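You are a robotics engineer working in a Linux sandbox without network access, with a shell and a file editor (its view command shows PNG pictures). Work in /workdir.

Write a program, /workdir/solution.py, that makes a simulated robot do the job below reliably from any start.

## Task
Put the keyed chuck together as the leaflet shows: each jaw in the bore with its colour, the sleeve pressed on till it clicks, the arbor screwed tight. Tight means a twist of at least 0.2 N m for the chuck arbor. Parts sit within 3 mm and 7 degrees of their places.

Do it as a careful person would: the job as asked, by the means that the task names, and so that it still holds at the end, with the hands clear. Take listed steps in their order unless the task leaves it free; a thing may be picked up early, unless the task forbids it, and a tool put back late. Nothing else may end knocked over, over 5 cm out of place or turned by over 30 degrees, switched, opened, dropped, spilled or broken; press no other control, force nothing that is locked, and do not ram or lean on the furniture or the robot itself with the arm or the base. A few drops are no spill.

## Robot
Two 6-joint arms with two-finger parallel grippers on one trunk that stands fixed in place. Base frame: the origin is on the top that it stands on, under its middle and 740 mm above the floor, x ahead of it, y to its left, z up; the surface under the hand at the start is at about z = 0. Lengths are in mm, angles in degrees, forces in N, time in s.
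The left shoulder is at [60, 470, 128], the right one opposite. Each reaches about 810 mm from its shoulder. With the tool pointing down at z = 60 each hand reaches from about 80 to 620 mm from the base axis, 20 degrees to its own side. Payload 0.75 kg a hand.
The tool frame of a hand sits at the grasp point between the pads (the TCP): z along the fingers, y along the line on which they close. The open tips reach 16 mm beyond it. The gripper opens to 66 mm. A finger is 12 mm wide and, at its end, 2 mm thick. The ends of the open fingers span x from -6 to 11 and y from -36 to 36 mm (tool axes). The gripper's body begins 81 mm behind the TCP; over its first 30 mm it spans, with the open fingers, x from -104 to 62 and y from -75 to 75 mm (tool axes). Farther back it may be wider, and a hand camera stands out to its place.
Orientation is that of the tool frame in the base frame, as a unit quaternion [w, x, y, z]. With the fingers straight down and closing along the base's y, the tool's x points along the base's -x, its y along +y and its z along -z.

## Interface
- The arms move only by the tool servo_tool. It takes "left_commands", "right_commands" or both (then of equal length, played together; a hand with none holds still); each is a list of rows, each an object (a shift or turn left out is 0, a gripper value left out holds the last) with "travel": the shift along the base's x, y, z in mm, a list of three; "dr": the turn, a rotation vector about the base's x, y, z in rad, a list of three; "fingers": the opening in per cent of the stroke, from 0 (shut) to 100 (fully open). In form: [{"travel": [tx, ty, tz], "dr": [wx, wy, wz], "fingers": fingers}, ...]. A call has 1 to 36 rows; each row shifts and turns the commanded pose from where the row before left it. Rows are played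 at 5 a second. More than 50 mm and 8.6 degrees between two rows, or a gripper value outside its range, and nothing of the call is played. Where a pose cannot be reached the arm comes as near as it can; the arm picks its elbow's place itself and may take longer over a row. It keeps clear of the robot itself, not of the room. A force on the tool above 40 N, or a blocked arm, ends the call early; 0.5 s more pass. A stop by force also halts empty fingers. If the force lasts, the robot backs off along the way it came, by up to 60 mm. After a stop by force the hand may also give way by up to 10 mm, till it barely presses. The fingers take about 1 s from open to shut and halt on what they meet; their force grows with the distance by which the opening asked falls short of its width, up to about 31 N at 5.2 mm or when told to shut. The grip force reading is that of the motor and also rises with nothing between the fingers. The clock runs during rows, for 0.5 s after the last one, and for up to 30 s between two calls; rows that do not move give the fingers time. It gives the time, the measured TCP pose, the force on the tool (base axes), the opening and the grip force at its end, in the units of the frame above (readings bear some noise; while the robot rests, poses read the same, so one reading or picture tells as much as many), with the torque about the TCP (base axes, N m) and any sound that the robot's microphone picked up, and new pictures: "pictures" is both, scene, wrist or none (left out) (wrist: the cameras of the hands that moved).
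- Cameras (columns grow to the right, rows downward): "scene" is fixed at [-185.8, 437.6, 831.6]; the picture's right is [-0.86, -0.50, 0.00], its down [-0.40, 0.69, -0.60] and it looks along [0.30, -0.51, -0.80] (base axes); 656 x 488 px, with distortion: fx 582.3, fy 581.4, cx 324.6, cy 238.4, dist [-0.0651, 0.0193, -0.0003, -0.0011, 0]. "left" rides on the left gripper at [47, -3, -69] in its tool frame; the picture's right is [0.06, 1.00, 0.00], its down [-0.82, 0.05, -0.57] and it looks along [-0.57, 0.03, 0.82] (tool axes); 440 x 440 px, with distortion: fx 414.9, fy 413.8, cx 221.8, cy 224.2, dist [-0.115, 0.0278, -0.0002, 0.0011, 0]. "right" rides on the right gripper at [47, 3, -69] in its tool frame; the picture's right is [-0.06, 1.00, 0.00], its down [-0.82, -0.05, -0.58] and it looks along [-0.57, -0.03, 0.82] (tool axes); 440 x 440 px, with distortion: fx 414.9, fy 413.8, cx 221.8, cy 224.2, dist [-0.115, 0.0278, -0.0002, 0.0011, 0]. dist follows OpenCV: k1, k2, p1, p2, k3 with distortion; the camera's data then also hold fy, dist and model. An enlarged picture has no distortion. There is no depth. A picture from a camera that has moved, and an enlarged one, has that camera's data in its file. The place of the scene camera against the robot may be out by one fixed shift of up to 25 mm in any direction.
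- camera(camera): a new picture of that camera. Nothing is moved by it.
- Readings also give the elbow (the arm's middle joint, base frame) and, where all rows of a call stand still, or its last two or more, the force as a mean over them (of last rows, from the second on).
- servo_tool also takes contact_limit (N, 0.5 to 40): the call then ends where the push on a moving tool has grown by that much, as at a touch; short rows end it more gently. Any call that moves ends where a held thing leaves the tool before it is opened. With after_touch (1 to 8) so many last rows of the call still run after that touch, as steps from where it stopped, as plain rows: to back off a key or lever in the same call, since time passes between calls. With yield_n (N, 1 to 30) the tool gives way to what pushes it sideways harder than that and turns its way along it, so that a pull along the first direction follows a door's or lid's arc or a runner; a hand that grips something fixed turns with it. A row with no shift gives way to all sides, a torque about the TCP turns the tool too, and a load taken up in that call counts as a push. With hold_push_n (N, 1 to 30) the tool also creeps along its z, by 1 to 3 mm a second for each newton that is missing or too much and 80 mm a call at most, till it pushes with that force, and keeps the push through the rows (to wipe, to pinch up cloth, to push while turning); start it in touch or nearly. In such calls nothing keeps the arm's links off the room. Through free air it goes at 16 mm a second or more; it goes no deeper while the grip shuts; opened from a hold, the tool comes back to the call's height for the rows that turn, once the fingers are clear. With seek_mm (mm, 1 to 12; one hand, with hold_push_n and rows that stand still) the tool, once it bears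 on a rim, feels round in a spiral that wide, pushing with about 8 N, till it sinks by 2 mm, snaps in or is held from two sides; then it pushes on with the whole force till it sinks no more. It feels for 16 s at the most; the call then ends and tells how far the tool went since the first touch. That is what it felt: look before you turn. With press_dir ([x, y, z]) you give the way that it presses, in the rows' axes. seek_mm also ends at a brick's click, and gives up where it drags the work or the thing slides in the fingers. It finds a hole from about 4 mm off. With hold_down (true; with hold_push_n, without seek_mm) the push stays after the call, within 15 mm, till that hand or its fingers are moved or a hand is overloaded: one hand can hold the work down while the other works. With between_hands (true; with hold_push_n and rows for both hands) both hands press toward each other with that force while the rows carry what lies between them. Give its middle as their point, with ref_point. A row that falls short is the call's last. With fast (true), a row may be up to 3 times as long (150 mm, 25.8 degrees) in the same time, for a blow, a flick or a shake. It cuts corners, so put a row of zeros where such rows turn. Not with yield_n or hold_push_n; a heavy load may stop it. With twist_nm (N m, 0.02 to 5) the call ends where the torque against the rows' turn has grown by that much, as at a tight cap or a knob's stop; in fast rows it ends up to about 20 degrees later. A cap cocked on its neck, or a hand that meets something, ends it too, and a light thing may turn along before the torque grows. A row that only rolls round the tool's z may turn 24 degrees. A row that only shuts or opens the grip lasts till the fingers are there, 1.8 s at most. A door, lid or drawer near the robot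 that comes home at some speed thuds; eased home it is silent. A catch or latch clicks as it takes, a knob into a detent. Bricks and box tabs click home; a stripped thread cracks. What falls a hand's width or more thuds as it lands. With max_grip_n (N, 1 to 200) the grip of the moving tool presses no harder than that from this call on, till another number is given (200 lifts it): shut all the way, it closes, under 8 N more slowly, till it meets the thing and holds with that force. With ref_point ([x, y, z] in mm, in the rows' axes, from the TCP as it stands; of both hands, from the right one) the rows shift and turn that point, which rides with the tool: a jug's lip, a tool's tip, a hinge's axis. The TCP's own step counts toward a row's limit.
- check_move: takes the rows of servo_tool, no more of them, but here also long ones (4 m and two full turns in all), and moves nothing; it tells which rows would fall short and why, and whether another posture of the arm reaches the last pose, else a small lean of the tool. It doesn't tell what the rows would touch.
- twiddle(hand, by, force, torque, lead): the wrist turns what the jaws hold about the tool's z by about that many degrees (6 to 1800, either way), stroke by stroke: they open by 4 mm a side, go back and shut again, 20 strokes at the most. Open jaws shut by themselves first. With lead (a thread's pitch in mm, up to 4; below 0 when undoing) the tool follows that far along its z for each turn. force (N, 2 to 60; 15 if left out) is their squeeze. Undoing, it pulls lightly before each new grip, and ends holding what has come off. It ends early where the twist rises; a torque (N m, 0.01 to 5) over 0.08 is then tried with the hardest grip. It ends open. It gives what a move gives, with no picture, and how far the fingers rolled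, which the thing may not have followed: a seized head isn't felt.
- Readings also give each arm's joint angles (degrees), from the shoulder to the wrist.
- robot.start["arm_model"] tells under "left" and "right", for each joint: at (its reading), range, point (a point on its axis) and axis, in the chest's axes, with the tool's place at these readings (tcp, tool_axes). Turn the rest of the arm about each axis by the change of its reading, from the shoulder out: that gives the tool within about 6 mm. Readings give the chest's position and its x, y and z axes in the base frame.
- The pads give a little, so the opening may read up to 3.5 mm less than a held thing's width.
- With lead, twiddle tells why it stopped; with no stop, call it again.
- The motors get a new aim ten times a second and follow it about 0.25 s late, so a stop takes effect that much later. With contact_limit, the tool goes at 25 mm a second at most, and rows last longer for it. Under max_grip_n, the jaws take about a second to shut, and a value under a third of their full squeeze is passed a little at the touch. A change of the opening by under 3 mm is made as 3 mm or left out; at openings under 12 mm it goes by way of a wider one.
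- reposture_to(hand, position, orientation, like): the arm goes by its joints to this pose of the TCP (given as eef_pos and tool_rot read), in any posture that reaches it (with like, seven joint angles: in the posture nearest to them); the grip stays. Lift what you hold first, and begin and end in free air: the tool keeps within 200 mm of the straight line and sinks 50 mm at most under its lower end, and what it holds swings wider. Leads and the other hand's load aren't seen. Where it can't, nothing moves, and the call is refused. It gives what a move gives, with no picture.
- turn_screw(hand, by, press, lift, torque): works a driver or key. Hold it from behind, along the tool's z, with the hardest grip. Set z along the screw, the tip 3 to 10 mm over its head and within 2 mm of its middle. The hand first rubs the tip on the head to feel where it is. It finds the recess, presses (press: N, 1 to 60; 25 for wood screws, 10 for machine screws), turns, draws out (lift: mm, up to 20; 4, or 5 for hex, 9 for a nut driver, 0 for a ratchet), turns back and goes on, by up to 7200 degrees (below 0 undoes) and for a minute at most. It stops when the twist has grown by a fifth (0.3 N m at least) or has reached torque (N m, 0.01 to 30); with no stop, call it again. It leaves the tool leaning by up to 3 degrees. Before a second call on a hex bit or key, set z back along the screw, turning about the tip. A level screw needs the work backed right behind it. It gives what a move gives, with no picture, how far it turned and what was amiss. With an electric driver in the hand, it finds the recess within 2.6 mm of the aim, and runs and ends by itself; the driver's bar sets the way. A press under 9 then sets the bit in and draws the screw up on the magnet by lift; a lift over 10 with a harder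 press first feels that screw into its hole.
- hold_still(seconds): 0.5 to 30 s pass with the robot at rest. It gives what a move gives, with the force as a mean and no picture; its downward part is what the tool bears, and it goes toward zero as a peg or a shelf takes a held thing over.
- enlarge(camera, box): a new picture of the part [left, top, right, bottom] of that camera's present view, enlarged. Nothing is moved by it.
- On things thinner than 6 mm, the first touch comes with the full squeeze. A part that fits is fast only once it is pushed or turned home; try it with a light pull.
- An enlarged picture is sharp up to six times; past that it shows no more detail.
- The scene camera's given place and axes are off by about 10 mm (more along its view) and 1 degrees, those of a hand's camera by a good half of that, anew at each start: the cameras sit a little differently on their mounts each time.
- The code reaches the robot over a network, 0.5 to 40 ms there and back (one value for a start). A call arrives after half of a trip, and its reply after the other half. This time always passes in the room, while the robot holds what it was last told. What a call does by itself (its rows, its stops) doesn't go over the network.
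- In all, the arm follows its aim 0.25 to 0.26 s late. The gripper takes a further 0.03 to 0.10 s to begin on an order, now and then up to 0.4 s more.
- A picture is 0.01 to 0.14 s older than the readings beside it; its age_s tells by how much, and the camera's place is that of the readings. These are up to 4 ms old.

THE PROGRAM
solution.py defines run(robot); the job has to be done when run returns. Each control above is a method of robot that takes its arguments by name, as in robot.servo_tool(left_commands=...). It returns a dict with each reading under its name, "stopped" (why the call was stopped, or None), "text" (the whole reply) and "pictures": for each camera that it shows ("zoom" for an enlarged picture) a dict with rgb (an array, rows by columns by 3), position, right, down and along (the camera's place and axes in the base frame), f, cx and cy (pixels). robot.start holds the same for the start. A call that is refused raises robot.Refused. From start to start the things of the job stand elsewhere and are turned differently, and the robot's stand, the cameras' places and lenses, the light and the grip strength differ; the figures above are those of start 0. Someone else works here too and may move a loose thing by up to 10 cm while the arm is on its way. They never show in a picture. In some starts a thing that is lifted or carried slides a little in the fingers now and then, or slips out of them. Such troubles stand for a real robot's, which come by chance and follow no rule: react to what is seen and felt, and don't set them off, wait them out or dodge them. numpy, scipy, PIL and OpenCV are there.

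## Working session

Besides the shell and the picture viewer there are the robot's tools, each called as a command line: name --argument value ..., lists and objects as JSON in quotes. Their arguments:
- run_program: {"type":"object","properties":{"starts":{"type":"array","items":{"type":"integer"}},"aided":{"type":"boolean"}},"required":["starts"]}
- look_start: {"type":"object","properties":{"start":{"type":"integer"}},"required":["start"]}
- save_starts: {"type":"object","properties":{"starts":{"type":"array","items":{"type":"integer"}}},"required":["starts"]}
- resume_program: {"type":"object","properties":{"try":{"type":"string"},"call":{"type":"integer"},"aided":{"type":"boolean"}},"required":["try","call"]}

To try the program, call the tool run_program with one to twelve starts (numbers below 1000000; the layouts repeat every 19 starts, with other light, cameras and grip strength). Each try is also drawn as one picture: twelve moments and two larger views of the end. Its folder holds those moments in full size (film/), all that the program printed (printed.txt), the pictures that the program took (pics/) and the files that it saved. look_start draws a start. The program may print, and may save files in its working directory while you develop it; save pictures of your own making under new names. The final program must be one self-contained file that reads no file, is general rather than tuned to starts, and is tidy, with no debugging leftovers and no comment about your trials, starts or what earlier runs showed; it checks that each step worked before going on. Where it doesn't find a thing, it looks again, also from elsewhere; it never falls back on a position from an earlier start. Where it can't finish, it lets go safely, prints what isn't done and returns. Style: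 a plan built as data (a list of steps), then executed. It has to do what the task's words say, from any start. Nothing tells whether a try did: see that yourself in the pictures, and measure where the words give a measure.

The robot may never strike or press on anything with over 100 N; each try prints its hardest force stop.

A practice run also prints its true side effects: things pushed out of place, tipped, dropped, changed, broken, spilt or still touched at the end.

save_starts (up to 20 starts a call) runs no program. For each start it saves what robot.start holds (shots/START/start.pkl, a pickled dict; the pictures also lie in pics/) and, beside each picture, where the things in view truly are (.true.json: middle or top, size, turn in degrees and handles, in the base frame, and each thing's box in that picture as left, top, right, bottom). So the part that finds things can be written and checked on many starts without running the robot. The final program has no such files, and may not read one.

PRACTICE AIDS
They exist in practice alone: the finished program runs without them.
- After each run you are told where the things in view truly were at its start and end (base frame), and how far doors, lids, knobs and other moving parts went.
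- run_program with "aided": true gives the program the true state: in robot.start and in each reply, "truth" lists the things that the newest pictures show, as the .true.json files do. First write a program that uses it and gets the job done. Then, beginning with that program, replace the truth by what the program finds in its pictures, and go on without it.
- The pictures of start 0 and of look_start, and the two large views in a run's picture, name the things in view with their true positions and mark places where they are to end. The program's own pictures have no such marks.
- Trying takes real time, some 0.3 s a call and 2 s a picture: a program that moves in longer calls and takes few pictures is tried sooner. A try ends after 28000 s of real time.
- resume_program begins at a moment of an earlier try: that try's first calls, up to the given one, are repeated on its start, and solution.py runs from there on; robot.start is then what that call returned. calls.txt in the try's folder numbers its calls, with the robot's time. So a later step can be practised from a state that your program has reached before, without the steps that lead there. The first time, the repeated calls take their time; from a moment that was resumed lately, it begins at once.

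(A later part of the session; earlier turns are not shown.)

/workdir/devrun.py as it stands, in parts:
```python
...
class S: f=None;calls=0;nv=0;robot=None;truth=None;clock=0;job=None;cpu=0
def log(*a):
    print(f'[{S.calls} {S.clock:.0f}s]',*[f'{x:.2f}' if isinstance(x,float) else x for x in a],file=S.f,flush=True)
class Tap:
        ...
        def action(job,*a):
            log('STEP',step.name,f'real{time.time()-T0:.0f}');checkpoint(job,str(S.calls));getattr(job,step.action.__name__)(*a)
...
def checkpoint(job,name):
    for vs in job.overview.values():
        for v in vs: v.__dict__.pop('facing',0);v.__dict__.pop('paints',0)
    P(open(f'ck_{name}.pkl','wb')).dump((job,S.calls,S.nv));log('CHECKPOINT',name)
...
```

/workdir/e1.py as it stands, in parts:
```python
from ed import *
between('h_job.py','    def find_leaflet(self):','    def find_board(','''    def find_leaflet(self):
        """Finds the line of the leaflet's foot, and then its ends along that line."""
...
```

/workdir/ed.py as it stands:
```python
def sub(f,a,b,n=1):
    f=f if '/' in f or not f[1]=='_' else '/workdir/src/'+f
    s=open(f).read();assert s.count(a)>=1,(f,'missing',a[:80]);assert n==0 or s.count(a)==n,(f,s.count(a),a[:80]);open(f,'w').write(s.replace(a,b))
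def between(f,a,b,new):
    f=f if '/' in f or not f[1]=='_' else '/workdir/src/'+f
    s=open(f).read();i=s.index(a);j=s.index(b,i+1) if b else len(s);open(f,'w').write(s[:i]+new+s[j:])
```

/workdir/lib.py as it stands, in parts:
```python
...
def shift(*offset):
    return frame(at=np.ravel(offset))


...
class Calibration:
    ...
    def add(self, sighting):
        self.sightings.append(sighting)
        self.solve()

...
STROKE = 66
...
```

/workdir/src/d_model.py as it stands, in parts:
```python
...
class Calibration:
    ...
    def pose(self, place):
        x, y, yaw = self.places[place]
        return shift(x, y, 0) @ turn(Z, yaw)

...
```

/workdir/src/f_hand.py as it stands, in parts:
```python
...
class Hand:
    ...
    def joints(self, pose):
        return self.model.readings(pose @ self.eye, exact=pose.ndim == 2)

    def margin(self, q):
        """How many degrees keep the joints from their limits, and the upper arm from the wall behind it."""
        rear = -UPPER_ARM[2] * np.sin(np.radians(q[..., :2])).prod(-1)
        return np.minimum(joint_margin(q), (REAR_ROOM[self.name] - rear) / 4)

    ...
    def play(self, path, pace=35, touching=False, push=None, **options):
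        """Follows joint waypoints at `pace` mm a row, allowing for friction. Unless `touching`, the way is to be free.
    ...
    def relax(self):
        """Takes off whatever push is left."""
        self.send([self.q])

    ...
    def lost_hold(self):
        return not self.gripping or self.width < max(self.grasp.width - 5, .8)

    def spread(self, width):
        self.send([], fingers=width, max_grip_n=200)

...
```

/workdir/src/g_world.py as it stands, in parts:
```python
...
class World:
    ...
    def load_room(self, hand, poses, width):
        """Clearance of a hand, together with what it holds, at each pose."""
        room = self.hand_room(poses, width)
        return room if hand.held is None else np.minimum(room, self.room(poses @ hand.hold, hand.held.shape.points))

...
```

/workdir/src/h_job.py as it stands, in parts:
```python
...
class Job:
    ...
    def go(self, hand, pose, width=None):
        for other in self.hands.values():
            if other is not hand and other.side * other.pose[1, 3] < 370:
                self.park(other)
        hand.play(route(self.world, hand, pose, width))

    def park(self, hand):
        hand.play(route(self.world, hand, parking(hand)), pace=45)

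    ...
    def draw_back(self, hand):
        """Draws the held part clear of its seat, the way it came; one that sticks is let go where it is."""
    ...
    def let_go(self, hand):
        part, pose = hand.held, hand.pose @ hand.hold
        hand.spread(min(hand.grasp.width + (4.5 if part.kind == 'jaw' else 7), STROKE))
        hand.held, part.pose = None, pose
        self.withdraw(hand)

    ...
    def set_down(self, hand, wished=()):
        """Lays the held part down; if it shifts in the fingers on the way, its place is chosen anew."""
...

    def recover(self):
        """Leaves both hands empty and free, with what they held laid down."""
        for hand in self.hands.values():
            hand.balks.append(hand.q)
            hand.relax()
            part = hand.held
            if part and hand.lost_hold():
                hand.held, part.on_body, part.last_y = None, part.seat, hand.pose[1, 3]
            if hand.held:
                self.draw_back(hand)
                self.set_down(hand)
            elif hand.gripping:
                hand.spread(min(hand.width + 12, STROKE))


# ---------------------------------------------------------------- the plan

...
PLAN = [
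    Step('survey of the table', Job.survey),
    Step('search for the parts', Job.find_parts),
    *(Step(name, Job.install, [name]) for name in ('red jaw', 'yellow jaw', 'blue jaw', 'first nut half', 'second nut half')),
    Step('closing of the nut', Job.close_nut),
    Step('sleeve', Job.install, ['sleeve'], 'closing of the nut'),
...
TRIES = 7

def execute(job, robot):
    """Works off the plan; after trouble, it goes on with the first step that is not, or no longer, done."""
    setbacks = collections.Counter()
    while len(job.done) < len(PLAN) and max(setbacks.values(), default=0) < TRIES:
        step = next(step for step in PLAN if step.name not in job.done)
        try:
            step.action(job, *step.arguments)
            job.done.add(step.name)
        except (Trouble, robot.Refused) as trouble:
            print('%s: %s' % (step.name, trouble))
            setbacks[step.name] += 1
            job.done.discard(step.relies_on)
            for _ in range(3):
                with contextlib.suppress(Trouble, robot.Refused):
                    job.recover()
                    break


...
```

```bash
cd /workdir && cat src/a_base.py src/e_find.py; cat devrun.py full.py drops.py s n
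```

```text
"""Assembles the keyed chuck: jaws, split nut halves, sleeve, back ring and arbor.

Poses are 4 x 4 matrices, lengths are in mm and angles in degrees unless a name says otherwise.
"""
import collections
import contextlib
import copy
import functools
import itertools

import cv2
import numpy as np
from scipy import ndimage
from scipy.optimize import least_squares
from scipy.spatial.transform import Rotation

# ---------------------------------------------------------------- rigid motions

X, Y, Z = np.eye(3)
inv = np.linalg.inv
norm = np.linalg.norm


def unit(v):
    return v / (norm(v, axis=-1, keepdims=True) + 1e-12)


def rotation(vector):
    """Rotation matrix of a rotation vector in rad."""
    return cv2.Rodrigues(np.array(vector, float))[0]


def rotvec(matrix):
    return Rotation.from_matrix(matrix[:3, :3]).as_rotvec()


def frame(rot=np.eye(3), at=(0, 0, 0)):
    pose = np.eye(4)
    pose[:3, :3], pose[:3, 3] = rot, at
    return pose


def shift(*offset):
    return frame(at=np.ravel(offset))


def turn(axis, degrees, about=(0, 0, 0)):
    rot = rotation(np.radians(degrees) * np.asarray(axis))
    return frame(rot, about - rot @ about)


def motion(step):
    """The pose of a small step: rotation vector in rad, then shift."""
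    return frame(rotation(step[:3]), step[3:6])


def step_of(pose):
    return np.r_[rotvec(pose), pose[:3, 3]]


def apply(pose, points):
    return np.asarray(points, float) @ pose[:3, :3].T + pose[:3, 3]


def angle(a, b):
    return np.degrees(np.arccos(np.clip(np.dot(unit(a), unit(b)), -1, 1)))


def heading(v):
    return np.degrees(np.arctan2(v[1], v[0]))


def wrap(degrees, period=360):
    return (degrees + period / 2) % period - period / 2


def align(a, b):
    """The smallest turn that takes direction a to direction b."""
    axis = np.cross(a, b)
    return turn(unit(axis) if norm(axis) > 1e-9 else unit(np.cross(a, (1, 2, 3))), angle(a, b))


def blend(a, b, share):
    return frame(rotation(share * rotvec(b @ inv(a))) @ a[:3, :3], a[:3, 3] + share * (b[:3, 3] - a[:3, 3]))


def gap(a, b):
    """Distance and angle between two poses."""
    return norm(a[:3, 3] - b[:3, 3]), np.degrees(norm(rotvec(a @ inv(b))))


def alike(a, b, distance, degrees):
    return gap(a, b)[0] < distance and gap(a, b)[1] < degrees


# ---------------------------------------------------------------- finding things in pictures


def quality(match):
    return match.share * (.55 + .45 * match.paint)


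def find_fingers(pictures, mount, width):
    """The camera's pose in the frame of the grip, from pictures that all show the same empty fingers."""
    view = View({**pictures[0], 'rgb': np.max([picture['rgb'] for picture in pictures], 0)}, mount)
    fingers = fingers_shape(width)
    pose = view.slide(fingers, np.eye(4), 110, scales=np.arange(.7, 1.35, .012))
    match = fit([view], fingers, shift(pose[:3, 3]), (.7, 8), reaches=(8, 6, 4, 3, 2, 2), slop=(.001, .001))
    return inv(match.pose) @ mount, match.share


def find_body(view, covers=lambda pose: ()):
    """The chuck body, from any two of the coloured marks on its stand and collar."""
    marks = [(colour, apply(turn(Z, azimuth), radius * X), view.at_height(blob, z) - z * Z)
             for colour, azimuth in BORES.items() for radius, z in ((DOT_RADIUS, STAND_TOP), (22.4, COLLAR))
             for blob in view.blobs(colour, 15, 2500)]
    guesses = []
    for (one, a, seen_a), (other, b, seen_b) in itertools.combinations(marks, 2):
        if one != other and abs(norm(seen_a - seen_b) / norm(a - b) - 1) < .17:
            middle = (seen_a + seen_b) / 2
            middle += (middle + 30 * Z - view.pose[:3, 3]) * (norm(a - b) / norm(seen_a - seen_b) - 1)
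            pose = shift(middle) @ turn(Z, heading(seen_b - seen_a) - heading(b - a)) @ shift(-(a + b) / 2)
            guesses.append(fit([view], BODY, pose, (5, 12), covers(pose), (8, 5)))
    guesses = [fit([view], BODY, guess.pose, (5, 12), covers(guess.pose), (10, 7, 5, 3, 2, 2))
               for guess in sorted(guesses, key=quality)[-3:]]
    return max(guesses, key=quality, default=None)


def distinct(view, edges, pose):
    """The edges' pixels and normals, with weights that count edges only once where they crowd or run along a finger."""
    uv, normal = view.normals(edges, pose)
    crowd = np.exp(-np.sum((uv[:, None] - np.r_[uv, view.finger_edges]) ** 2, axis=2) / 12)
    return uv, normal, 1 / crowd.sum(1)


def evidence(view, shape, hold):
    """How much of a picture speaks for a part being held in this way, less how much speaks against it."""
    pose = view.grip @ hold
    edges, paint = view.outline(shape, pose), view.painted(shape, pose)
    return distinct(view, edges, pose)[2] @ (view.agreement(edges, pose) - .3) + (paint - .6).sum() / 4 if len(edges) else 0


def fit_hold(view, shape, hold, guess=None, spread=((1.5, 4, 1.5), (1.5, 1, 1))):
    match = fit([view], shape, view.grip @ hold, spread, reaches=(6, 4, 3, 2), axes=view.grip[:3, :3], slop=(.01, .05),
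                guess=None if guess is None else view.grip @ guess)
    return inv(view.grip) @ match.pose


def find_hold(view, shape, hold, site):
    """The likeliest pose of a held part that may have slid, or pivoted about its site, between the flat pads."""
    slides, guesses = lattice(np.arange(-14, 14.1, .7), [0], np.arange(-4, 4.)), []
    for pitch, depth in lattice(range(-36, 37, 4), (-4, 4, 12, 20)):
        trial = shift(0, 0, depth) @ turn(Y, pitch, apply(hold, site)) @ hold
        edges = view.outline(shape, view.grip @ trial)
        if len(edges):
            _, normal, weights = distinct(view, edges, view.grip @ trial)
            uv = view.project(apply(view.grip, apply(trial, edges[:, :3]) + slides[:, None]))
            u, v = np.int32(np.clip(uv + .5, 0, view.size - 1)).T
            score = weights @ (view.facing[direction_bins(normal)[:, None], v, u] - .12)
            guesses.append((score.max(), shift(slides[score.argmax()]) @ trial))
    guesses.sort(key=lambda guess: -guess[0])
    holds = [fit_hold(view, shape, guess, spread=((.3, 6, .3), (3, .5, 3))) for _, guess in guesses[:12]]
    return fit_hold(view, shape, max([hold, *holds], key=functools.partial(evidence, view, shape)))


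def split_turn(views, ring, covers):
    """By how many degrees the slit between two closed nut halves is turned from the ring's y; 0 unless it shows clearly."""
    faces = ((24.5, 0, 1), (24.5, 0, 8), 24), ((23.5, 0, 10), (22.2, 0, 10), 6), ((21.7, 0, 9), (19.7, 0, 1), 24)
    profile, twists, marks = np.vstack([np.linspace(*face) for face in faces]), np.arange(-22, 22.1, .25), 0
    covers = [*covers, *((HALF, ring @ turn(Z, yaw)) for yaw in (0, 90, 180, 270))]
    for view, side in itertools.product(views, (90, -90)):
        points = np.array([apply(ring @ turn(Z, side + twist), profile) for twist in twists])
        uv, shown = view.project(points), view.shows(points.reshape(-1, 3), covers).reshape(points.shape[:2])
        across, along = unit(np.gradient(uv, axis=0)), np.gradient(uv, axis=1)
        length = np.minimum(np.abs(across[..., 0] * along[..., 1] - across[..., 1] * along[..., 0]), 1.3)
        tone = ndimage.uniform_filter1d(sample(view.tone, uv), 3, axis=1)
        bend = ramp(norm(ndimage.gaussian_filter1d(tone, 2, axis=0, order=2), axis=2), .003, .02)
        marks += (bend * length * ndimage.minimum_filter(shown, (13, 3))).sum(1)
    marks = ndimage.gaussian_filter1d(marks, 8)
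    best = twists[marks.argmax()]
    return best if abs(best) < 18 and marks.max() > 1.4 * marks[np.abs(twists - best) > 10].max() else 0


def find_flat(views, shape, box, covers, yaws=range(0, 360, 3)):
    """A large thing that stands flat on the table."""
    poses = sum(Chart(views, box, 2 + shape.reach / 200).peaks(shape, [[turn(Z, yaw) for yaw in yaws[k::4]] for k in range(4)], 3, 3), [])
    return max((fit(views, shape, pose, ((1, 1, 3), 5), covers, slop=(.7, 3)) for pose in poses), key=quality)


def resting(shape, up, floor=0):
    """The pose in which the shape's own direction `up` points up and its lowest point is on the floor."""
    pose = align(unit(np.array(up, float)), Z)
    return shift(0, 0, floor - apply(pose, shape.points)[:, 2].min()) @ pose


def leaning(tilt, azimuth=0):
    return apply(turn(Z, azimuth) @ turn(Y, tilt), Z)


def ways_to_lie(shape, ways, step):
    """All poses to be searched: each (up, floor) at each turn about the vertical."""
    return [[turn(Z, yaw) @ pose for yaw in range(0, 1 if shape.round and abs(pose[2, 2]) > .999 else 360, step)]
            for pose in (resting(shape, up, floor) for up, floor in ways)]


def find_part(chart, shape, groups, covers, merit, places, each, allowed=True):
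    """Matches for a part at different places, the best first."""
    matches = []
    for guesses in chart.peaks(shape, groups, places, each, allowed):
        middle = apply(guesses[0], shape.middle)
        around = middle + lattice(*[(-14, 14)] * 2, [0])
        views = sorted(chart.views, key=lambda view: norm(view.pose[:3, 3] - middle) - 50 * view.shows(around, []).sum())[:4]
        rough = sorted((fit(views, shape, pose, (12, 5), covers, (5, 3)) for pose in guesses), key=merit, reverse=True)
        matches.append(max((fit(views, shape, match.pose, (12, 5), covers, (4, 3, 2, 2)) for match in rough[:1 + each // 3]), key=merit))
    return sorted(matches, key=merit, reverse=True)


def rests(kind, floors):
    """The ways in which a kind of part comes to rest, as (up, floor)."""
    level, propped = {
        'jaw': ((0, 78, 90, 102), [(leaning(tilt), 0) for tilt in (64, 116)]),
        'half': ((0, 90, 180, 270), [(leaning(tilt, azimuth), 0) for tilt in (20, 38, 160) for azimuth in range(0, 360, 60)]),
        'sleeve': ((0, 90, 180), [(leaning(16), 0)]),
        'ring': ((0, 18), [(Z, 17)]),
        'arbor': ((0, 30, 60, 79, 90, 104), []),
    }[kind]
    return [(leaning(tilt), floor) for tilt in level for floor in floors] + propped


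FLOORS = (0, 9, 20)
"dev wrapper: tracing, overlays, checkpoints"
import sys,os,time,pickle,traceback,re
sys.path.insert(0,'/workdir')
import lib
from tools import *
T0=time.time()
class S: f=None;calls=0;nv=0;robot=None;truth=None;clock=0;job=None;cpu=0
def log(*a):
    print(f'[{S.calls} {S.clock:.0f}s]',*[f'{x:.2f}' if isinstance(x,float) else x for x in a],file=S.f,flush=True)
class Tap:
    def __init__(s,robot): s.r=robot;s.start=robot.start;s.Refused=robot.Refused
    def __getattr__(s,k):
        f=getattr(s.r,k)
        def g(**kw):
            r=f(**kw);S.calls+=1;S.clock=r.get('clock',S.clock)
            if r.get('truth'): S.truth=r['truth']
            if k not in('camera','enlarge'):
                x=[l[:260] for l in r['text'].split('\n') if not re.match('(left_|right_|chest|clock|right joints|left joints|stops so far|stopped in)',l)]
                if x or r['stopped']: log('  !!',r['stopped'] or '',*x)
            return r
        return g
def tr(name,truth=None): return [t for t in (truth or S.truth or []) if name in t['name']]
def pp(p): return f'{p[:3,3].round(1)} t{angle(p[:3,2],Z):.0f}@{heading(p[:3,2]):.0f} x{heading(p[:3,0]):.0f}' if p is not None else 'None'
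def gp(p): return f'{p[:3,3].round(1)} lean{angle(p[:3,2],-Z):.0f}@{heading(-p[:3,2]):.0f} y{heading(p[:3,1]):.0f}'
def tb(t):
    b=tr('chuck body')
    if not b: return str(t['centre'])
    return f"{apply(turn(Z,-b[0]['yaw']),np.array(t['centre'])-np.r_[b[0]['centre'][:2],0]).round(1)} y{wrap(t['yaw']-b[0]['yaw']):.0f} t{t.get('tilt',0):.0f}"
def wrapm(cls,name,after=None,before=None):
    f=getattr(cls,name)
    def g(*a,**k):
        if before: before(*a,**k)
        r=f(*a,**k)
        if after: after(r,*a,**k)
        return r
    setattr(cls,name,g)
def nm(shape):
    for n in('BODY','HALF','SLEEVE','RING','ARBOR','LEAFLET','JAW_BOARD','SLEEVE_BOARD'):
        v=getattr(lib,n)
        if v.reach==shape.reach and len(v.curves)==len(shape.curves): return n
    return 'JAW' if shape.skin else 'FING'
def keep(view,*a,**k):
    S.nv+=1;view.n=S.nv;view.call=S.calls
    pickle.dump(dict(pic=view.picture,q=view.q,hand=view.hand.name,width=view.width,pose=view.pose,grip=view.grip,truth=S.truth,call=S.calls),open(f'v{S.nv:03d}.pkl','wb'))
FITS=[];SENDS=[]
def fitted(m,views,shape,pose,*a,**k):
    who=sys._getframe(2).f_code.co_name
    if who.startswith('find') or who[0]=='<' or who=='scan': return
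    if who=='fit_hold' and sys._getframe(3).f_code.co_name!='see_hold': return
    note(m,views,shape,pose,who)
def note(m,views,shape,pose,who):
    d=apply(m.pose,shape.middle)-apply(pose,shape.middle)
    log(f'   fit {who} {nm(shape)} v{[getattr(v,'n',0) for v in views]} sh{m.share:.2f} p{m.paint:.2f} n{m.count} d{d.round(1)} r{np.degrees(rotvec(m.pose@inv(pose))).round(1)}')
    for v in views: FITS.append((v.n,nm(shape),inv(v.pose)@m.pose,who))
    pickle.dump(FITS,open('fits.pkl','wb'))
def found(ms,chart,shape,poses,covers,merit,*a,**k):
    views=chart.views
    log('   found',nm(shape),*[f'{merit(m):.2f} {apply(m.pose,shape.middle).round()} t{angle(m.pose[:3,2],Z):.0f};' for m in ms[:3]])
    if ms:
        for v in views: FITS.append((v.n,nm(shape),inv(v.pose)@ms[0].pose,'find'))
        pickle.dump(FITS,open('fits.pkl','wb'))
def split(r,views,ring,covers):
    log('   split',float(r));pickle.dump(([(v.picture,v.pose,v.width,v.grip) for v in views],ring,S.job.world.body,S.truth),open(f'split{S.calls}.pkl','wb'))
def install():
    wrapm(lib.Hand,'view_in',keep);wrapm(lib,'split_turn',split);wrapm(lib,'fit',fitted);wrapm(lib,'find_part',found)
    wrapm(lib,'find_flat',lambda m,views,shape,*a:log('flat',nm(shape),m.share,pp(m.pose)))
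    wrapm(lib,'find_fingers',lambda r,p,mount,w:log('fingers',r[1],step_of(r[0]@inv(mount))*[57,57,57,1,1,1]))
    wrapm(lib,'find_body',lambda m,v,*a:log('   find_body',v.n,m and f'{m.share:.2f} {pp(m.pose)}'))
    wrapm(lib.Calibration,'surprise',lambda r,*a:log('   surprise',r) if r>4 else 0)
    wrapm(lib.Calibration,'new_place',lambda r,c,p:log('   new place',r,pp(p)))
    def b(h,pose,point=(0,0,10),*a,**k): S.m0=h.miss(pose,point);S.c0=S.calls
    wrapm(lib.Hand,'settle',lambda r,h,pose,point=(0,0,10),*a,**k:log('   settle',S.m0.round(1),'->',h.miss(pose,point).round(1),f'{gap(pose,h.pose)[1]:.1f}deg in',S.calls-S.c0),b)
    wrapm(lib.Hand,'squeeze',lambda r,h,f:log('   squeezed',h.width,h.reply[h.name+'_grip_force'],gp(h.pose),'q',h.q.round()))
    for n in [n for n in vars(lib.Job) if n[0]!='_' and n not in('go','park','look_at','overviews','see_body','see_hold','find_leaflet','update','withdraw','nearer_hand','sweep','body_covers','sight_body','aim','present','approach','examine','slide_in','check_board','stroke')]:
        wrapm(lib.Job,n,None,lambda j,*a,n=n,**k:log(n,*[getattr(x,'name','') for x in a],f'cpu{time.process_time():.0f}'))
    def sb(h,commands,*a,**k): S.q0=h.q.copy();S.u0=h.slack.copy()
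    def sa(r,h,commands,*a,**k):
        if len(commands):
            SENDS.append(dict(h=h.name,q0=S.q0,u0=S.u0,cmd=np.array(commands),q=h.q.copy(),ok=r,who=sys._getframe(3).f_code.co_name,call=S.calls,J=np.delete(h.reply[h.name+'_joint angles'],2),P=lib.read_pose(h.reply,h.name),F=h.reply[h.name+'_contact_force'],T=h.reply[h.name+'_ft_torque']));pickle.dump(SENDS,open('sends.pkl','wb'))
    wrapm(lib.Hand,'send',sa,sb)
    wrapm(lib.Job,'slide_in',lambda r,j,h,near,home,f,*a:log('   slide_in',r,h.miss(home,h.hold[:3,3]).round(1),f'{gap(home,h.pose)[1]:.1f}deg'))
    def T(self,*a): Exception.__init__(self,*a);log('TROUBLE',*a)
    lib.Trouble.__init__=T
    def stepwrap(step):
        def action(job,*a):
            log('STEP',step.name,f'real{time.time()-T0:.0f}');checkpoint(job,str(S.calls));getattr(job,step.action.__name__)(*a)
        return step._replace(action=action)
    lib.PLAN[:]=[stepwrap(s) for s in lib.PLAN]
    def mv(m,w,hs,part,*a): m and log('   MOVE',f'{m.cost:.1f}',m.hand.name,gp(m.grip),'w',m.grasp.width,'rest',m.rests and pp(m.rests[0]),'from',pp(part.pose))
    wrapm(lib,'best_move',mv)
    wrapm(lib,'choose_nut_seats',lambda r,w,h:log('   nut yaw',heading(w.halves()[0].seats[0][:3,0])))
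    wrapm(lib,'best_orbit',lambda r,w,hs,c,*a:log('   orbit',r[0].name,gp(c@r[1][0]),'..',gp(c@r[1][-1])))
    wrapm(lib.Job,'inspect',lambda r,j,*ps,**k:[log('   ASTRAY',p.name,*map(float,p.astray()),pp(p.on_body),'true',*[tb(t) for t in tr(TN[p.name])]) for p in ps])
    wrapm(lib.Hand,'take',lambda r,h,*a:setattr(S,'fh',h.first_hold))
    wrapm(lib.Job,'see_hold',lambda r,j,h,v:h.first_hold is not getattr(S,'fh',0) and (log('   NEWHOLD',*map(float,gap(h.first_hold,getattr(S,'fh',h.hold)))),setattr(S,'fh',h.first_hold)))
    wrapm(lib.Job,'read_nut',lambda r,j:log('   NUT',*map(float,r)))
    wrapm(lib.Job,'press',lambda r,*a:log('   pressed',r))
    wrapm(lib.Job,'screw',lambda r,*a:log('   screwed',r))
    wrapm(lib.Job,'__init__',lambda r,j,*a:setattr(S,'job',j))
def begin(robot):
    S.f=open('out.txt','w');S.truth=S.truth0=robot.start.get('truth');install();S.robot=Tap(robot);return S.robot
class P(pickle.Pickler):
    def persistent_id(s,o):
        if o is S.robot: return 'robot'
        for n in('BODY','HALF','SLEEVE','RING','ARBOR','LEAFLET','JAW_BOARD','SLEEVE_BOARD'):
            if o is getattr(lib,n): return n
    def reducer_override(s,o):
        if isinstance(o,lib.View): return mkview,({k:v for k,v in vars(o).items() if k not in('tone','facing','paints','hand')},),{'hand':o.hand}
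        if isinstance(o,lib.Lathe): return lib.Lathe,(o.profile,o.cut)
        return NotImplemented
def mkview(d):
    v=lib.View(d['picture'],d['pose']);v.__dict__.update(d);return v
class AnyGrasp:
    def __new__(c,*a): return lib.Grasp(*a) if len(a)==len(lib.Grasp._fields) else lib.Grasp(*[None]*len(lib.Grasp._fields))
class U(pickle.Unpickler):
    def find_class(s,m,n):
        if n=='Grasp': return AnyGrasp
        return super().find_class(m,n)
    def persistent_load(s,p): return S.robot if p=='robot' else getattr(lib,p)
def checkpoint(job,name):
    for vs in job.overview.values():
        for v in vs: v.__dict__.pop('facing',0);v.__dict__.pop('paints',0)
    P(open(f'ck_{name}.pkl','wb')).dump((job,S.calls,S.nv));log('CHECKPOINT',name)
def restore(path):
    job,S.calls,S.nv=U(open('/workdir/runs/'+path,'rb')).load()
    for old,new in zip(job.world.parts,lib.make_parts()):
        for k in('shape','grasps','way','force','spins','play','push','short'): setattr(old,k,getattr(new,k))
        for k,v in vars(new).items(): old.__dict__.setdefault(k,v)
    for h in job.hands.values(): h.read(S.robot.start)
    job.world.zones=lib.World().zones
    S.job=job
    return job
TN={'red jaw':'red chuck jaw','yellow jaw':'yellow chuck jaw','blue jaw':'blue chuck jaw','first nut half':'split nut half','second nut half':'split nut half','sleeve':'knurled sleeve','back ring':'back ring','arbor':'chuck arbor'}
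def seed(job,truth):
    "rough poses from the truth"
    for p in job.world.parts:
        t=tr(TN[p.name],truth)[-1 if 'second' in p.name else 0]
        b=tr('jaw board' if p.side=='left' else 'sleeve board',truth)[0];off=job.world.fixed[p.side+' board'][1][:2,3]-b['centre'][:2]
        R=turn(Z,t['yaw'])@turn(X,t['tilt'])
        p.pose=shift(np.r_[off,0]+t['centre'])@R@shift(-p.shape.middle)
def guard(f):
    def run(robot):
        try: f(begin(robot))
        except Exception:
            log(traceback.format_exc());print(traceback.format_exc()[-120:])
            if S.job: checkpoint(S.job,'fail')
        log('end real',time.time()-T0,'cpu',time.process_time())
    return run

def resume(path,robot):
    job=restore(path)
    lib.Job.__init__=lambda j,r:(j.__dict__.update(vars(job)),setattr(S,'job',j))[1]
    lib.run(robot)
import sys; sys.path.insert(0,'/workdir')
from devrun import *
@guard
def run(robot): lib.run(robot)
import sys; sys.path.insert(0,'/workdir')
from devrun import *
def inject(robot,p=.6):
    rng=np.random.default_rng(int(abs(sum(robot.start['left_eef_pos']))*10));seen=set();go=lib.Job.go
    def mygo(job,hand,pose,width=None):
        part=hand.held
        if part and part.name not in seen:
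            seen.add(part.name)
            if rng.random()<(p if part.kind!='jaw' else p/2):
                real=hand.robot
                class R:
                    def __getattr__(s,k): return getattr(real,k)
                    def servo_tool(s,**kw):
                        k=hand.name+'_commands';rows=kw[k];n=int(rng.integers(2,max(3,len(rows)-2)))
                        rows=[dict(r) for r in rows[:n+3]];rows[min(n,len(rows)-1)]['fingers']=min(100,(hand.width+14)/.66);kw[k]=rows
                        r=real.servo_tool(**kw);r['stopped']='injected drop';log('DROP',part.name,n,r[hand.name+'_eef_pos']);return r
                for o in job.hands.values():
                    if o is not hand and o.side*o.pose[1,3]<370: job.park(o)
                hand.robot=R()
                try: return go(job,hand,pose,width)
                finally: hand.robot=real
        return go(job,hand,pose,width)
    lib.Job.go=mygo
@guard
def run(robot): inject(robot);lib.run(robot)
#!/bin/bash
# s RUN : key lines
for d in runs/$1*; do echo "== $d"; grep -n "${2:-STEP\|TROUBLE\|MOVE\|ASTRAY\|!!\|orbit\|nut yaw\|pressed\|screwed\|slide_in\|end real\|Error}" $d/out.txt | cut -c1-${W:-200}; done
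#!/bin/bash
# n RUN : nut summary
for d in runs/$1*; do echo "== $d"; awk '/STEP closing/{f=1} /STEP sleeve/{f=0} f' $d/out.txt | grep 'ASTRAY second\|NUT\|TROUBLE' | sed 's/ASTRAY second nut half.*true/true/; s/^\[[0-9 s]*\] *//; s/ 67\. *\]/]/g; s/ t0//g' | paste - - | cut -c1-150 | head -${H:-8}; done
```

```bash
cd /workdir && cat > e2.py <<'EOF'
from ed import *
between('h_job.py', "    def recover(self):", "# ---------------------------------------------------------------- the plan", '''    def recover(self, lay_down):
        """Leaves both hands empty and free; what they held is laid down by `lay_down`."""
        for hand in self.hands.values():
            hand.balks.append(hand.q)
            hand.relax()
            part = hand.held
            if part and hand.lost_hold():
                hand.held, part.on_body, part.last_y = None, part.seat, hand.pose[1, 3]
            if hand.held:
                lay_down(self, hand)
            elif hand.gripping:
                hand.spread(min(hand.width + 12, STROKE))

    def put_back(self, hand):
        self.draw_back(hand)
        self.set_down(hand)

    def unload(self, hand):
        """Lowers the held part where it is, as far as there is room, and lets it go."""
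        part, poses = hand.held, np.array([shift(0, 0, -drop) @ hand.pose for drop in range(0, 400, 3)])
        free = (self.world.load_room(hand, poses, hand.width) > 1) & (hand.margin(hand.joints(poses)) > -1)
        hand.play([hand.q, *(hand.joints(pose) for pose in poses[1:free.argmin()])], pace=10, touching=True)
        self.let_go(hand)
        part.pose, part.on_body, part.last_y = None, part.seat, hand.pose[1, 3]


''')
between('h_job.py', "def execute(job, robot):", None, '''def execute(job, mishaps):
    """Works off the plan; after a mishap, it goes on with the first step that is not, or no longer, done."""
    setbacks = collections.Counter()
    while len(job.done) < len(PLAN) and max(setbacks.values(), default=0) < TRIES:
        step = next(step for step in PLAN if step.name not in job.done)
        try:
            step.action(job, *step.arguments)
            job.done.add(step.name)
        except mishaps as mishap:
            print('%s: %s' % (step.name, mishap))
            setbacks[step.name] += 1
            job.done.discard(step.relies_on)
            for lay_down in (Job.put_back, Job.put_back, Job.put_back, Job.unload):
                with contextlib.suppress(*mishaps):
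                    job.recover(lay_down)
                    break


def run(robot):
    job, mishaps = Job(robot), (Trouble, robot.Refused, ValueError, LookupError, TypeError)
    execute(job, mishaps)
    for hand in job.hands.values():
        with contextlib.suppress(*mishaps):
            job.park(hand)
    missing = [step.name for step in PLAN if step.name not in job.done]
    print('not done: ' + ', '.join(missing) if missing else 'the chuck is assembled')
''')
sub('devrun.py', """checkpoint(job,str(S.calls));getattr(job,step.action.__name__)(*a)
""", """checkpoint(job,str(S.calls))
            try: getattr(job,step.action.__name__)(*a)
            except lib.Trouble: raise
            except Exception: log('Error',traceback.format_exc());raise
""")
sub('devrun.py', "'check_board','stroke')", "'check_board','stroke','put_back')")
EOF
python e2.py && python build.py && cp full.py solution.py; cat build.py; ./s 067_start109 | tail -40
```

```text
import glob,sys
src=''.join(open(f).read() for f in sorted(glob.glob('/workdir/src/[a-z]_*.py')))
open('/workdir/lib.py','w').write(src)
if len(sys.argv)>1: open('/workdir/solution.py','w').write(src)
== runs/067_start109
1:[0 0s] STEP survey of the table real2
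49:[49 116s] STEP search for the parts real125
64:[75 186s] STEP red jaw real328
71:[80 214s]    MOVE 6.1 left [213.1 253.4  66.9] lean30@-39 y51 w 9 rest None from [210.9 255.2   9. ] t0@167 x-109
92:[103 256s]    slide_in True [-0.5  0.1  0.5] 0.3deg
114:[111 269s]    ASTRAY red jaw 0.92 1.79 [ 1.1  5.9 29.5] t15@95 x90 true [-0.5 13.1 56. ] y-143 t15
115:[111 269s] STEP yellow jaw real409
122:[115 277s]    MOVE 3.6 left [192.  203.6  67.3] lean15@139 y49 w 9 rest None from [192.1 203.5   9. ] t0@-17 x-111
143:[140 326s]    slide_in True [-0.9 -0.4  0.4] 0.2deg
165:[148 339s]    ASTRAY yellow jaw 0.72 1.57 [-4.7 -3.4 30.1] t15@-150 x-150 true [-11.   -6.2  56. ] y117 t16
166:[148 339s] STEP blue jaw real494
173:[152 348s]    MOVE 0.9 left [173.6 152.9  66.9] lean7@59 y149 w 9 rest None from [172.9 151.8   9. ] t0@-116 x-111
194:[171 391s]    slide_in True [-0.5 -0.2 -0.5] 0.1deg
216:[179 405s]    ASTRAY blue jaw 0.75 1.31 [ 4.9 -3.4 30.6] t15@-27 x-30 true [10.4 -6.1 56. ] y-41 t14
217:[179 405s] STEP first nut half real565
220:[179 405s]    nut yaw 0.00
233:[183 415s]    MOVE 17.1 left [ 76.6 291.4  29.8] lean19@7 y73 w 3.80 rest [260.8 363.8   0. ] t0@-147 x150 from [ 82.3 308.9   4.9] t20@113 x-108
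234:[185 436s]   !!  every row is in reach
237:[188 441s] TROUBLE the first nut half is no longer where it was
239:[190 443s] STEP first nut half real642
242:[190 443s]    nut yaw 0.00
268:[223 502s]    MOVE 13.9 left [ 17.1 316.8  18.4] lean32@-17 y-67 w 4.20 rest [] from [  3.6 340.9  -0.1] t0@-157 x-127
269:[223 502s]    MOVE 13.9 left [ 17.1 316.8  18.4] lean32@-17 y-67 w 4.20 rest [] from [  3.6 340.9  -0.1] t0@-157 x-127
270:[225 533s]   !!  every row is in reach
279:[238 560s] TROUBLE the left arm was stopped: injected drop
281:[240 561s] STEP first nut half real863
284:[240 561s]    nut yaw 0.00
300:[269 614s]    MOVE 12.1 left [236.  370.2  32.8] lean40@-129 y120 w 49 rest None from [246.4 379.3  24.5] t90@-150 x122
312:[280 660s]   !! stopped in row 5 (left hand): the held thing left the tool; the commanded pose is now the measured one
313:[280 660s] TROUBLE the left arm was stopped: stopped in row 5 (left hand): the held thing left the tool; the commanded pose is now the measured one
315:[282 662s] STEP first nut half real1000
321:[283 665s]   !! stopped in row 6 (left hand): the held thing left the tool; the commanded pose is now the measured one
322:[283 665s] TROUBLE the left arm was stopped: stopped in row 6 (left hand): the held thing left the tool; the commanded pose is now the measured one
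324:[285 666s] STEP first nut half real1005
373:[290 677s] TROUBLE the first nut half is not on the chuck
375:[292 682s] STEP first nut half real1020
392:    log('STEP',step.name,f'real{time.time()-T0:.0f}');checkpoint(job,str(S.calls));getattr(job,step.action.__name__)(*a)
412:ValueError: matmul: Input operand 1 has a mismatch in its core dimension 0, with gufunc signature (n?,k),(k,m?)->(n?,m?) (size 4 is different from 0)
415:[292 682s] end real 1025.39 cpu 256.09
```

run_program --starts '[95,110,111,112,114,115,116,117]' --aided true

```text
start 95: the program ran to its end; ended at 1367 s after 581 calls; force stops 1, the hardest at 46 N; side effects: none; picture: runs/068_start95/film.png
truly, at the start (base frame, mm): chuck body on its stand middle [135.0, 22.0, 50.0], turned 128.0 degrees; red chuck jaw middle [205.0, 283.0, 36.0], turned -95.0 degrees; yellow chuck jaw middle [200.0, 228.0, 36.0], turned -95.0 degrees; blue chuck jaw middle [194.0, 173.0, 36.0], turned -95.0 degrees; split nut half middle [52.0, 167.0, 14.0], turned 13.0 degrees; split nut half middle [223.0, 325.0, 11.0], turned 131.0 degrees; back ring middle [87.0, -223.0, 20.0], turned -89.0 degrees; knurled sleeve middle [47.0, -125.0, 28.0], turned -100.0 degrees; chuck arbor middle [184.0, -288.0, 16.0], turned -89.0 degrees; chuck leaflet middle [388.0, 28.0, 133.0], turned -94.0 degrees; jaw board middle [155.0, 232.0, 16.0], turned -95.0 degrees; sleeve board middle [126.0, -175.0, 13.0], turned -89.0 degrees
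truly, at the end (base frame, mm): chuck body on its stand middle [135.0, 22.0, 50.0], turned 128.0 degrees; red chuck jaw middle [125.0, 14.0, 56.0], turned -146.0 degrees; yellow chuck jaw middle [147.0, 18.0, 56.0], turned 95.0 degrees; blue chuck jaw middle [133.0, 35.0, 56.0], turned 12.0 degrees; split nut half middle [127.0, 32.0, 67.0], turned 129.0 degrees; split nut half middle [143.0, 13.0, 67.0], turned -52.0 degrees; back ring middle [135.0, 22.0, 99.0], turned -104.0 degrees; knurled sleeve middle [135.0, 22.0, 76.0], turned -63.0 degrees; chuck arbor middle [135.0, 22.0, 120.0], turned -59.0 degrees; jaw board middle [155.0, 232.0, 16.0], turned -95.0 degrees; sleeve board middle [126.0, -175.0, 13.0], turned -89.0 degrees
first nut half: the left arm was stopped: stopped in row 3 (left hand): the force on the tool passed its limit at 46 N (the readings are from after the stop); the commanded pose is now the measured one
the chuck is assembled

start 110: the program ran to its end; ended at 1444 s after 641 calls; force stops 0; side effects: none; picture: runs/068_start110/film.png
truly, at the start (base frame, mm): chuck body on its stand middle [132.0, -6.0, 50.0], turned -94.0 degrees; red chuck jaw middle [200.0, 288.0, 36.0], turned -93.0 degrees; yellow chuck jaw middle [197.0, 233.0, 36.0], turned -93.0 degrees; blue chuck jaw middle [195.0, 178.0, 36.0], turned -93.0 degrees; split nut half middle [110.0, 137.0, 12.0], turned -159.0 degrees; split nut half middle [70.0, 286.0, 14.0], turned 23.0 degrees; back ring middle [79.0, -280.0, 20.0], turned -67.0 degrees; knurled sleeve middle [105.0, -144.0, 28.0], turned 101.0 degrees; chuck arbor middle [108.0, -211.0, 22.0], turned -76.0 degrees; chuck leaflet middle [377.0, 50.0, 133.0], turned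 -86.0 degrees; jaw board middle [152.0, 235.0, 16.0], turned -93.0 degrees; sleeve board middle [96.0, -220.0, 13.0], turned -67.0 degrees
truly, at the end (base frame, mm): chuck body on its stand middle [132.0, -6.0, 50.0], turned -94.0 degrees; red chuck jaw middle [145.0, -7.0, 56.0], turned -42.0 degrees; yellow chuck jaw middle [127.0, 5.0, 56.0], turned 34.0 degrees; blue chuck jaw middle [125.0, -17.0, 56.0], turned -123.0 degrees; split nut half middle [132.0, -18.0, 67.0], turned -93.0 degrees; split nut half middle [134.0, 7.0, 67.0], turned 85.0 degrees; back ring middle [132.0, -6.0, 98.0], turned -84.0 degrees; knurled sleeve middle [132.0, -6.0, 76.0], turned 155.0 degrees; chuck arbor middle [132.0, -6.0, 120.0], turned -33.0 degrees; jaw board middle [152.0, 235.0, 16.0], turned -92.0 degrees; sleeve board middle [96.0, -220.0, 13.0], turned -67.0 degrees; chuck leaflet middle [377.0, 50.0, 133.0], turned -86.0 degrees
first nut half: the first nut half is no longer where it was
the chuck is assembled

start 111: the program ran to its end; ended at 1273 s after 535 calls; force stops 0; side effects: none; picture: runs/068_start111/film.png
truly, at the start (base frame, mm): chuck body on its stand middle [146.0, 55.0, 50.0], turned -85.0 degrees; red chuck jaw middle [207.0, 302.0, 36.0], turned -94.0 degrees; yellow chuck jaw middle [204.0, 247.0, 36.0], turned -94.0 degrees; blue chuck jaw middle [200.0, 192.0, 36.0], turned -94.0 degrees; split nut half middle [173.0, 336.0, 14.0], turned 162.0 degrees; split nut half middle [60.0, 210.0, 14.0], turned -3.0 degrees; back ring middle [76.0, -264.0, 20.0], turned -85.0 degrees; knurled sleeve middle [105.0, -141.0, 28.0], turned -67.0 degrees; chuck arbor middle [189.0, -251.0, 22.0], turned 96.0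 degrees; chuck leaflet middle [396.0, 95.0, 133.0], turned -90.0 degrees; jaw board middle [159.0, 250.0, 16.0], turned -94.0 degrees; sleeve board middle [112.0, -213.0, 13.0], turned -85.0 degrees
truly, at the end (base frame, mm): chuck body on its stand middle [146.0, 55.0, 50.0], turned -85.0 degrees; red chuck jaw middle [158.0, 56.0, 56.0], turned 123.0 degrees; yellow chuck jaw middle [139.0, 66.0, 56.0], turned 163.0 degrees; blue chuck jaw middle [141.0, 44.0, 56.0], turned -117.0 degrees; split nut half middle [147.0, 43.0, 67.0], turned -84.0 degrees; split nut half middle [144.0, 67.0, 67.0], turned 95.0 degrees; back ring middle [146.0, 55.0, 99.0], turned -95.0 degrees; knurled sleeve middle [146.0, 55.0, 76.0], turned -25.0 degrees; chuck arbor middle [146.0, 55.0, 120.0], turned 17.0 degrees; jaw board middle [159.0, 250.0, 16.0], turned -94.0 degrees; sleeve board middle [112.0, -213.0, 13.0], turned -85.0 degrees; chuck leaflet middle [396.0, 95.0, 133.0], turned -90.0 degrees
the chuck is assembled

start 112: the program ran to its end; ended at 1321 s after 575 calls; force stops 0; side effects: none; picture: runs/068_start112/film.png
truly, at the start (base frame, mm): chuck body on its stand middle [139.0, -25.0, 50.0], turned -43.0 degrees; red chuck jaw middle [128.0, 236.0, 36.0], turned -96.0 degrees; yellow chuck jaw middle [123.0, 181.0, 36.0], turned -96.0 degrees; blue chuck jaw middle [117.0, 127.0, 36.0], turned -96.0 degrees; split nut half middle [-4.0, 255.0, 14.0], turned -151.0 degrees; split nut half middle [173.0, 292.0, 5.0], turned -102.0 degrees; back ring middle [75.0, -302.0, 20.0], turned -76.0 degrees; knurled sleeve middle [106.0, -207.0, 28.0], turned 134.0 degrees; chuck arbor middle [151.0, -358.0, 13.0], turned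 -14.0 degrees; chuck leaflet middle [356.0, -93.0, 133.0], turned -95.0 degrees; sleeve board middle [102.0, -245.0, 13.0], turned -76.0 degrees
truly, at the end (base frame, mm): chuck body on its stand middle [139.0, -24.0, 50.0], turned -43.0 degrees; red chuck jaw middle [147.0, -15.0, 56.0], turned 8.0 degrees; yellow chuck jaw middle [126.0, -22.0, 56.0], turned -128.0 degrees; split nut half middle [129.0, -16.0, 67.0], turned 139.0 degrees; split nut half middle [147.0, -33.0, 67.0], turned -43.0 degrees; back ring middle [139.0, -25.0, 99.0], turned -84.0 degrees; knurled sleeve middle [139.0, -24.0, 76.0], turned -148.0 degrees; chuck arbor middle [139.0, -24.0, 120.0], turned -34.0 degrees; sleeve board middle [102.0, -245.0, 13.0], turned -76.0 degrees; jaw board middle [78.0, 186.0, 16.0], turned -96.0 degrees; chuck leaflet middle [356.0, -93.0, 133.0], turned -95.0 degrees
the chuck is assembled

start 114: the program ran to its end; ended at 1290 s after 551 calls; force stops 0; side effects: none; picture: runs/068_start114/film.png
truly, at the start (base frame, mm): chuck body on its stand middle [135.0, 22.0, 50.0], turned 128.0 degrees; red chuck jaw middle [205.0, 283.0, 36.0], turned -95.0 degrees; yellow chuck jaw middle [200.0, 228.0, 36.0], turned -95.0 degrees; blue chuck jaw middle [194.0, 173.0, 36.0], turned -95.0 degrees; split nut half middle [52.0, 167.0, 14.0], turned 13.0 degrees; split nut half middle [223.0, 325.0, 11.0], turned 131.0 degrees; back ring middle [87.0, -223.0, 20.0], turned -89.0 degrees; knurled sleeve middle [47.0, -125.0, 28.0], turned -100.0 degrees; chuck arbor middle [184.0, -288.0, 16.0], turned -89.0 degrees; chuck leaflet middle [388.0, 28.0, 133.0], turned -94.0 degrees; jaw board middle [155.0, 232.0, 16.0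], turned -95.0 degrees; sleeve board middle [126.0, -175.0, 13.0], turned -89.0 degrees
truly, at the end (base frame, mm): chuck body on its stand middle [135.0, 22.0, 50.0], turned 128.0 degrees; red chuck jaw middle [125.0, 15.0, 56.0], turned -1.0 degrees; yellow chuck jaw middle [147.0, 18.0, 56.0], turned 97.0 degrees; blue chuck jaw middle [133.0, 35.0, 56.0], turned 0.0 degrees; split nut half middle [142.0, 12.0, 67.0], turned -57.0 degrees; split nut half middle [128.0, 33.0, 67.0], turned 123.0 degrees; back ring middle [135.0, 22.0, 99.0], turned -87.0 degrees; knurled sleeve middle [135.0, 22.0, 76.0], turned -72.0 degrees; chuck arbor middle [135.0, 22.0, 120.0], turned -50.0 degrees; jaw board middle [154.0, 232.0, 16.0], turned -95.0 degrees; sleeve board middle [126.0, -175.0, 13.0], turned -89.0 degrees
second nut half: the left arm was stopped: stopped in row 6 (left hand): the held thing left the tool; the commanded pose is now the measured one
the chuck is assembled

start 115: the program ran to its end; ended at 1378 s after 647 calls; force stops 0; side effects: none; picture: runs/068_start115/film.png
truly, at the start (base frame, mm): chuck body on its stand middle [128.0, 9.0, 50.0], turned 64.0 degrees; red chuck jaw middle [205.0, 335.0, 36.0], turned -81.0 degrees; yellow chuck jaw middle [214.0, 281.0, 36.0], turned -81.0 degrees; blue chuck jaw middle [222.0, 227.0, 36.0], turned -81.0 degrees; split nut half middle [80.0, 243.0, 12.0], turned -108.0 degrees; split nut half middle [172.0, 225.0, 14.0], turned -96.0 degrees; back ring middle [89.0, -253.0, 20.0], turned -78.0 degrees; knurled sleeve middle [158.0, -118.0, 28.0], turned -142.0 degrees; chuck arbor middle [126.0, -314.0, 13.0], turned -12.0 degrees; chuck leaflet middle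 [412.0, 16.0, 133.0], turned -88.0 degrees; sleeve board middle [119.0, -198.0, 13.0], turned -78.0 degrees; jaw board middle [169.0, 274.0, 16.0], turned -81.0 degrees
truly, at the end (base frame, mm): chuck body on its stand middle [128.0, 9.0, 50.0], turned 64.0 degrees; yellow chuck jaw middle [129.0, -3.0, 56.0], turned -83.0 degrees; blue chuck jaw middle [138.0, 16.0, 56.0], turned -148.0 degrees; split nut half middle [123.0, -2.0, 67.0], turned -115.0 degrees; split nut half middle [133.0, 20.0, 67.0], turned 65.0 degrees; back ring middle [128.0, 9.0, 99.0], turned -105.0 degrees; knurled sleeve middle [128.0, 9.0, 76.0], turned -149.0 degrees; chuck arbor middle [128.0, 9.0, 120.0], turned 0.0 degrees; jaw board middle [169.0, 274.0, 16.0], turned -81.0 degrees; sleeve board middle [119.0, -198.0, 13.0], turned -78.0 degrees
the chuck is assembled

start 116: the program ran to its end; ended at 1242 s after 547 calls; force stops 0; side effects: none; picture: runs/068_start116/film.png
truly, at the start (base frame, mm): chuck body on its stand middle [194.0, 22.0, 50.0], turned 153.0 degrees; red chuck jaw middle [186.0, 313.0, 36.0], turned -74.0 degrees; yellow chuck jaw middle [202.0, 260.0, 36.0], turned -74.0 degrees; blue chuck jaw middle [217.0, 207.0, 36.0], turned -74.0 degrees; split nut half middle [60.0, 306.0, 14.0], turned 83.0 degrees; split nut half middle [138.0, 164.0, 14.0], turned 107.0 degrees; back ring middle [137.0, -263.0, 20.0], turned -81.0 degrees; knurled sleeve middle [179.0, -155.0, 28.0], turned 9.0 degrees; chuck arbor middle [2.0, -210.0, 13.0], turned 121.0 degrees; chuck leaflet middle [406.0, -44.0, 133.0], turned -86.0 degrees; jaw board middle [158.0, 248.0, 16.0], turned -74.0 degrees; sleeve board middle [170.0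, -209.0, 13.0], turned -81.0 degrees
truly, at the end (base frame, mm): chuck body on its stand middle [194.0, 22.0, 50.0], turned 153.0 degrees; red chuck jaw middle [188.0, 11.0, 56.0], turned 84.0 degrees; yellow chuck jaw middle [206.0, 23.0, 56.0], turned -50.0 degrees; blue chuck jaw middle [187.0, 33.0, 56.0], turned 99.0 degrees; split nut half middle [182.0, 28.0, 67.0], turned 154.0 degrees; split nut half middle [205.0, 16.0, 67.0], turned -28.0 degrees; back ring middle [194.0, 22.0, 99.0], turned -66.0 degrees; knurled sleeve middle [194.0, 22.0, 76.0], turned -46.0 degrees; chuck arbor middle [194.0, 22.0, 120.0], turned -100.0 degrees; jaw board middle [158.0, 248.0, 16.0], turned -74.0 degrees; sleeve board middle [170.0, -209.0, 13.0], turned -81.0 degrees
the chuck is assembled

start 117: the program ran to its end; ended at 1329 s after 559 calls; force stops 0; side effects: none; picture: runs/068_start117/film.png
truly, at the start (base frame, mm): chuck body on its stand middle [129.0, 21.0, 50.0], turned 116.0 degrees; red chuck jaw middle [170.0, 286.0, 36.0], turned -106.0 degrees; yellow chuck jaw middle [154.0, 233.0, 36.0], turned -106.0 degrees; blue chuck jaw middle [139.0, 180.0, 36.0], turned -106.0 degrees; split nut half middle [38.0, 264.0, 14.0], turned -25.0 degrees; split nut half middle [99.0, 194.0, 14.0], turned -30.0 degrees; back ring middle [76.0, -243.0, 20.0], turned -102.0 degrees; knurled sleeve middle [69.0, -167.0, 28.0], turned 163.0 degrees; chuck arbor middle [74.0, -325.0, 12.0], turned -131.0 degrees; chuck leaflet middle [367.0, 51.0, 133.0], turned -95.0 degrees; sleeve board middle [126.0, -204.0, 13.0], turned -102.0 degrees; jaw board middle [111.0, 246.0, 16.0], turned -106.0 degrees
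truly, at the end (base frame, mm): chuck body on its stand middle [129.0, 22.0, 50.0], turned 116.0 degrees; red chuck jaw middle [117.0, 16.0, 56.0], turned -124.0 degrees; blue chuck jaw middle [130.0, 34.0, 56.0], turned -117.0 degrees; split nut half middle [124.0, 33.0, 67.0], turned 116.0 degrees; split nut half middle [135.0, 11.0, 67.0], turned -63.0 degrees; back ring middle [129.0, 22.0, 99.0], turned -122.0 degrees; knurled sleeve middle [129.0, 22.0, 76.0], turned 139.0 degrees; chuck arbor middle [129.0, 22.0, 120.0], turned 97.0 degrees; jaw board middle [111.0, 246.0, 16.0], turned -106.0 degrees; sleeve board middle [126.0, -204.0, 13.0], turned -102.0 degrees; chuck leaflet middle [367.0, 51.0, 133.0], turned -95.0 degrees
the chuck is assembled
```

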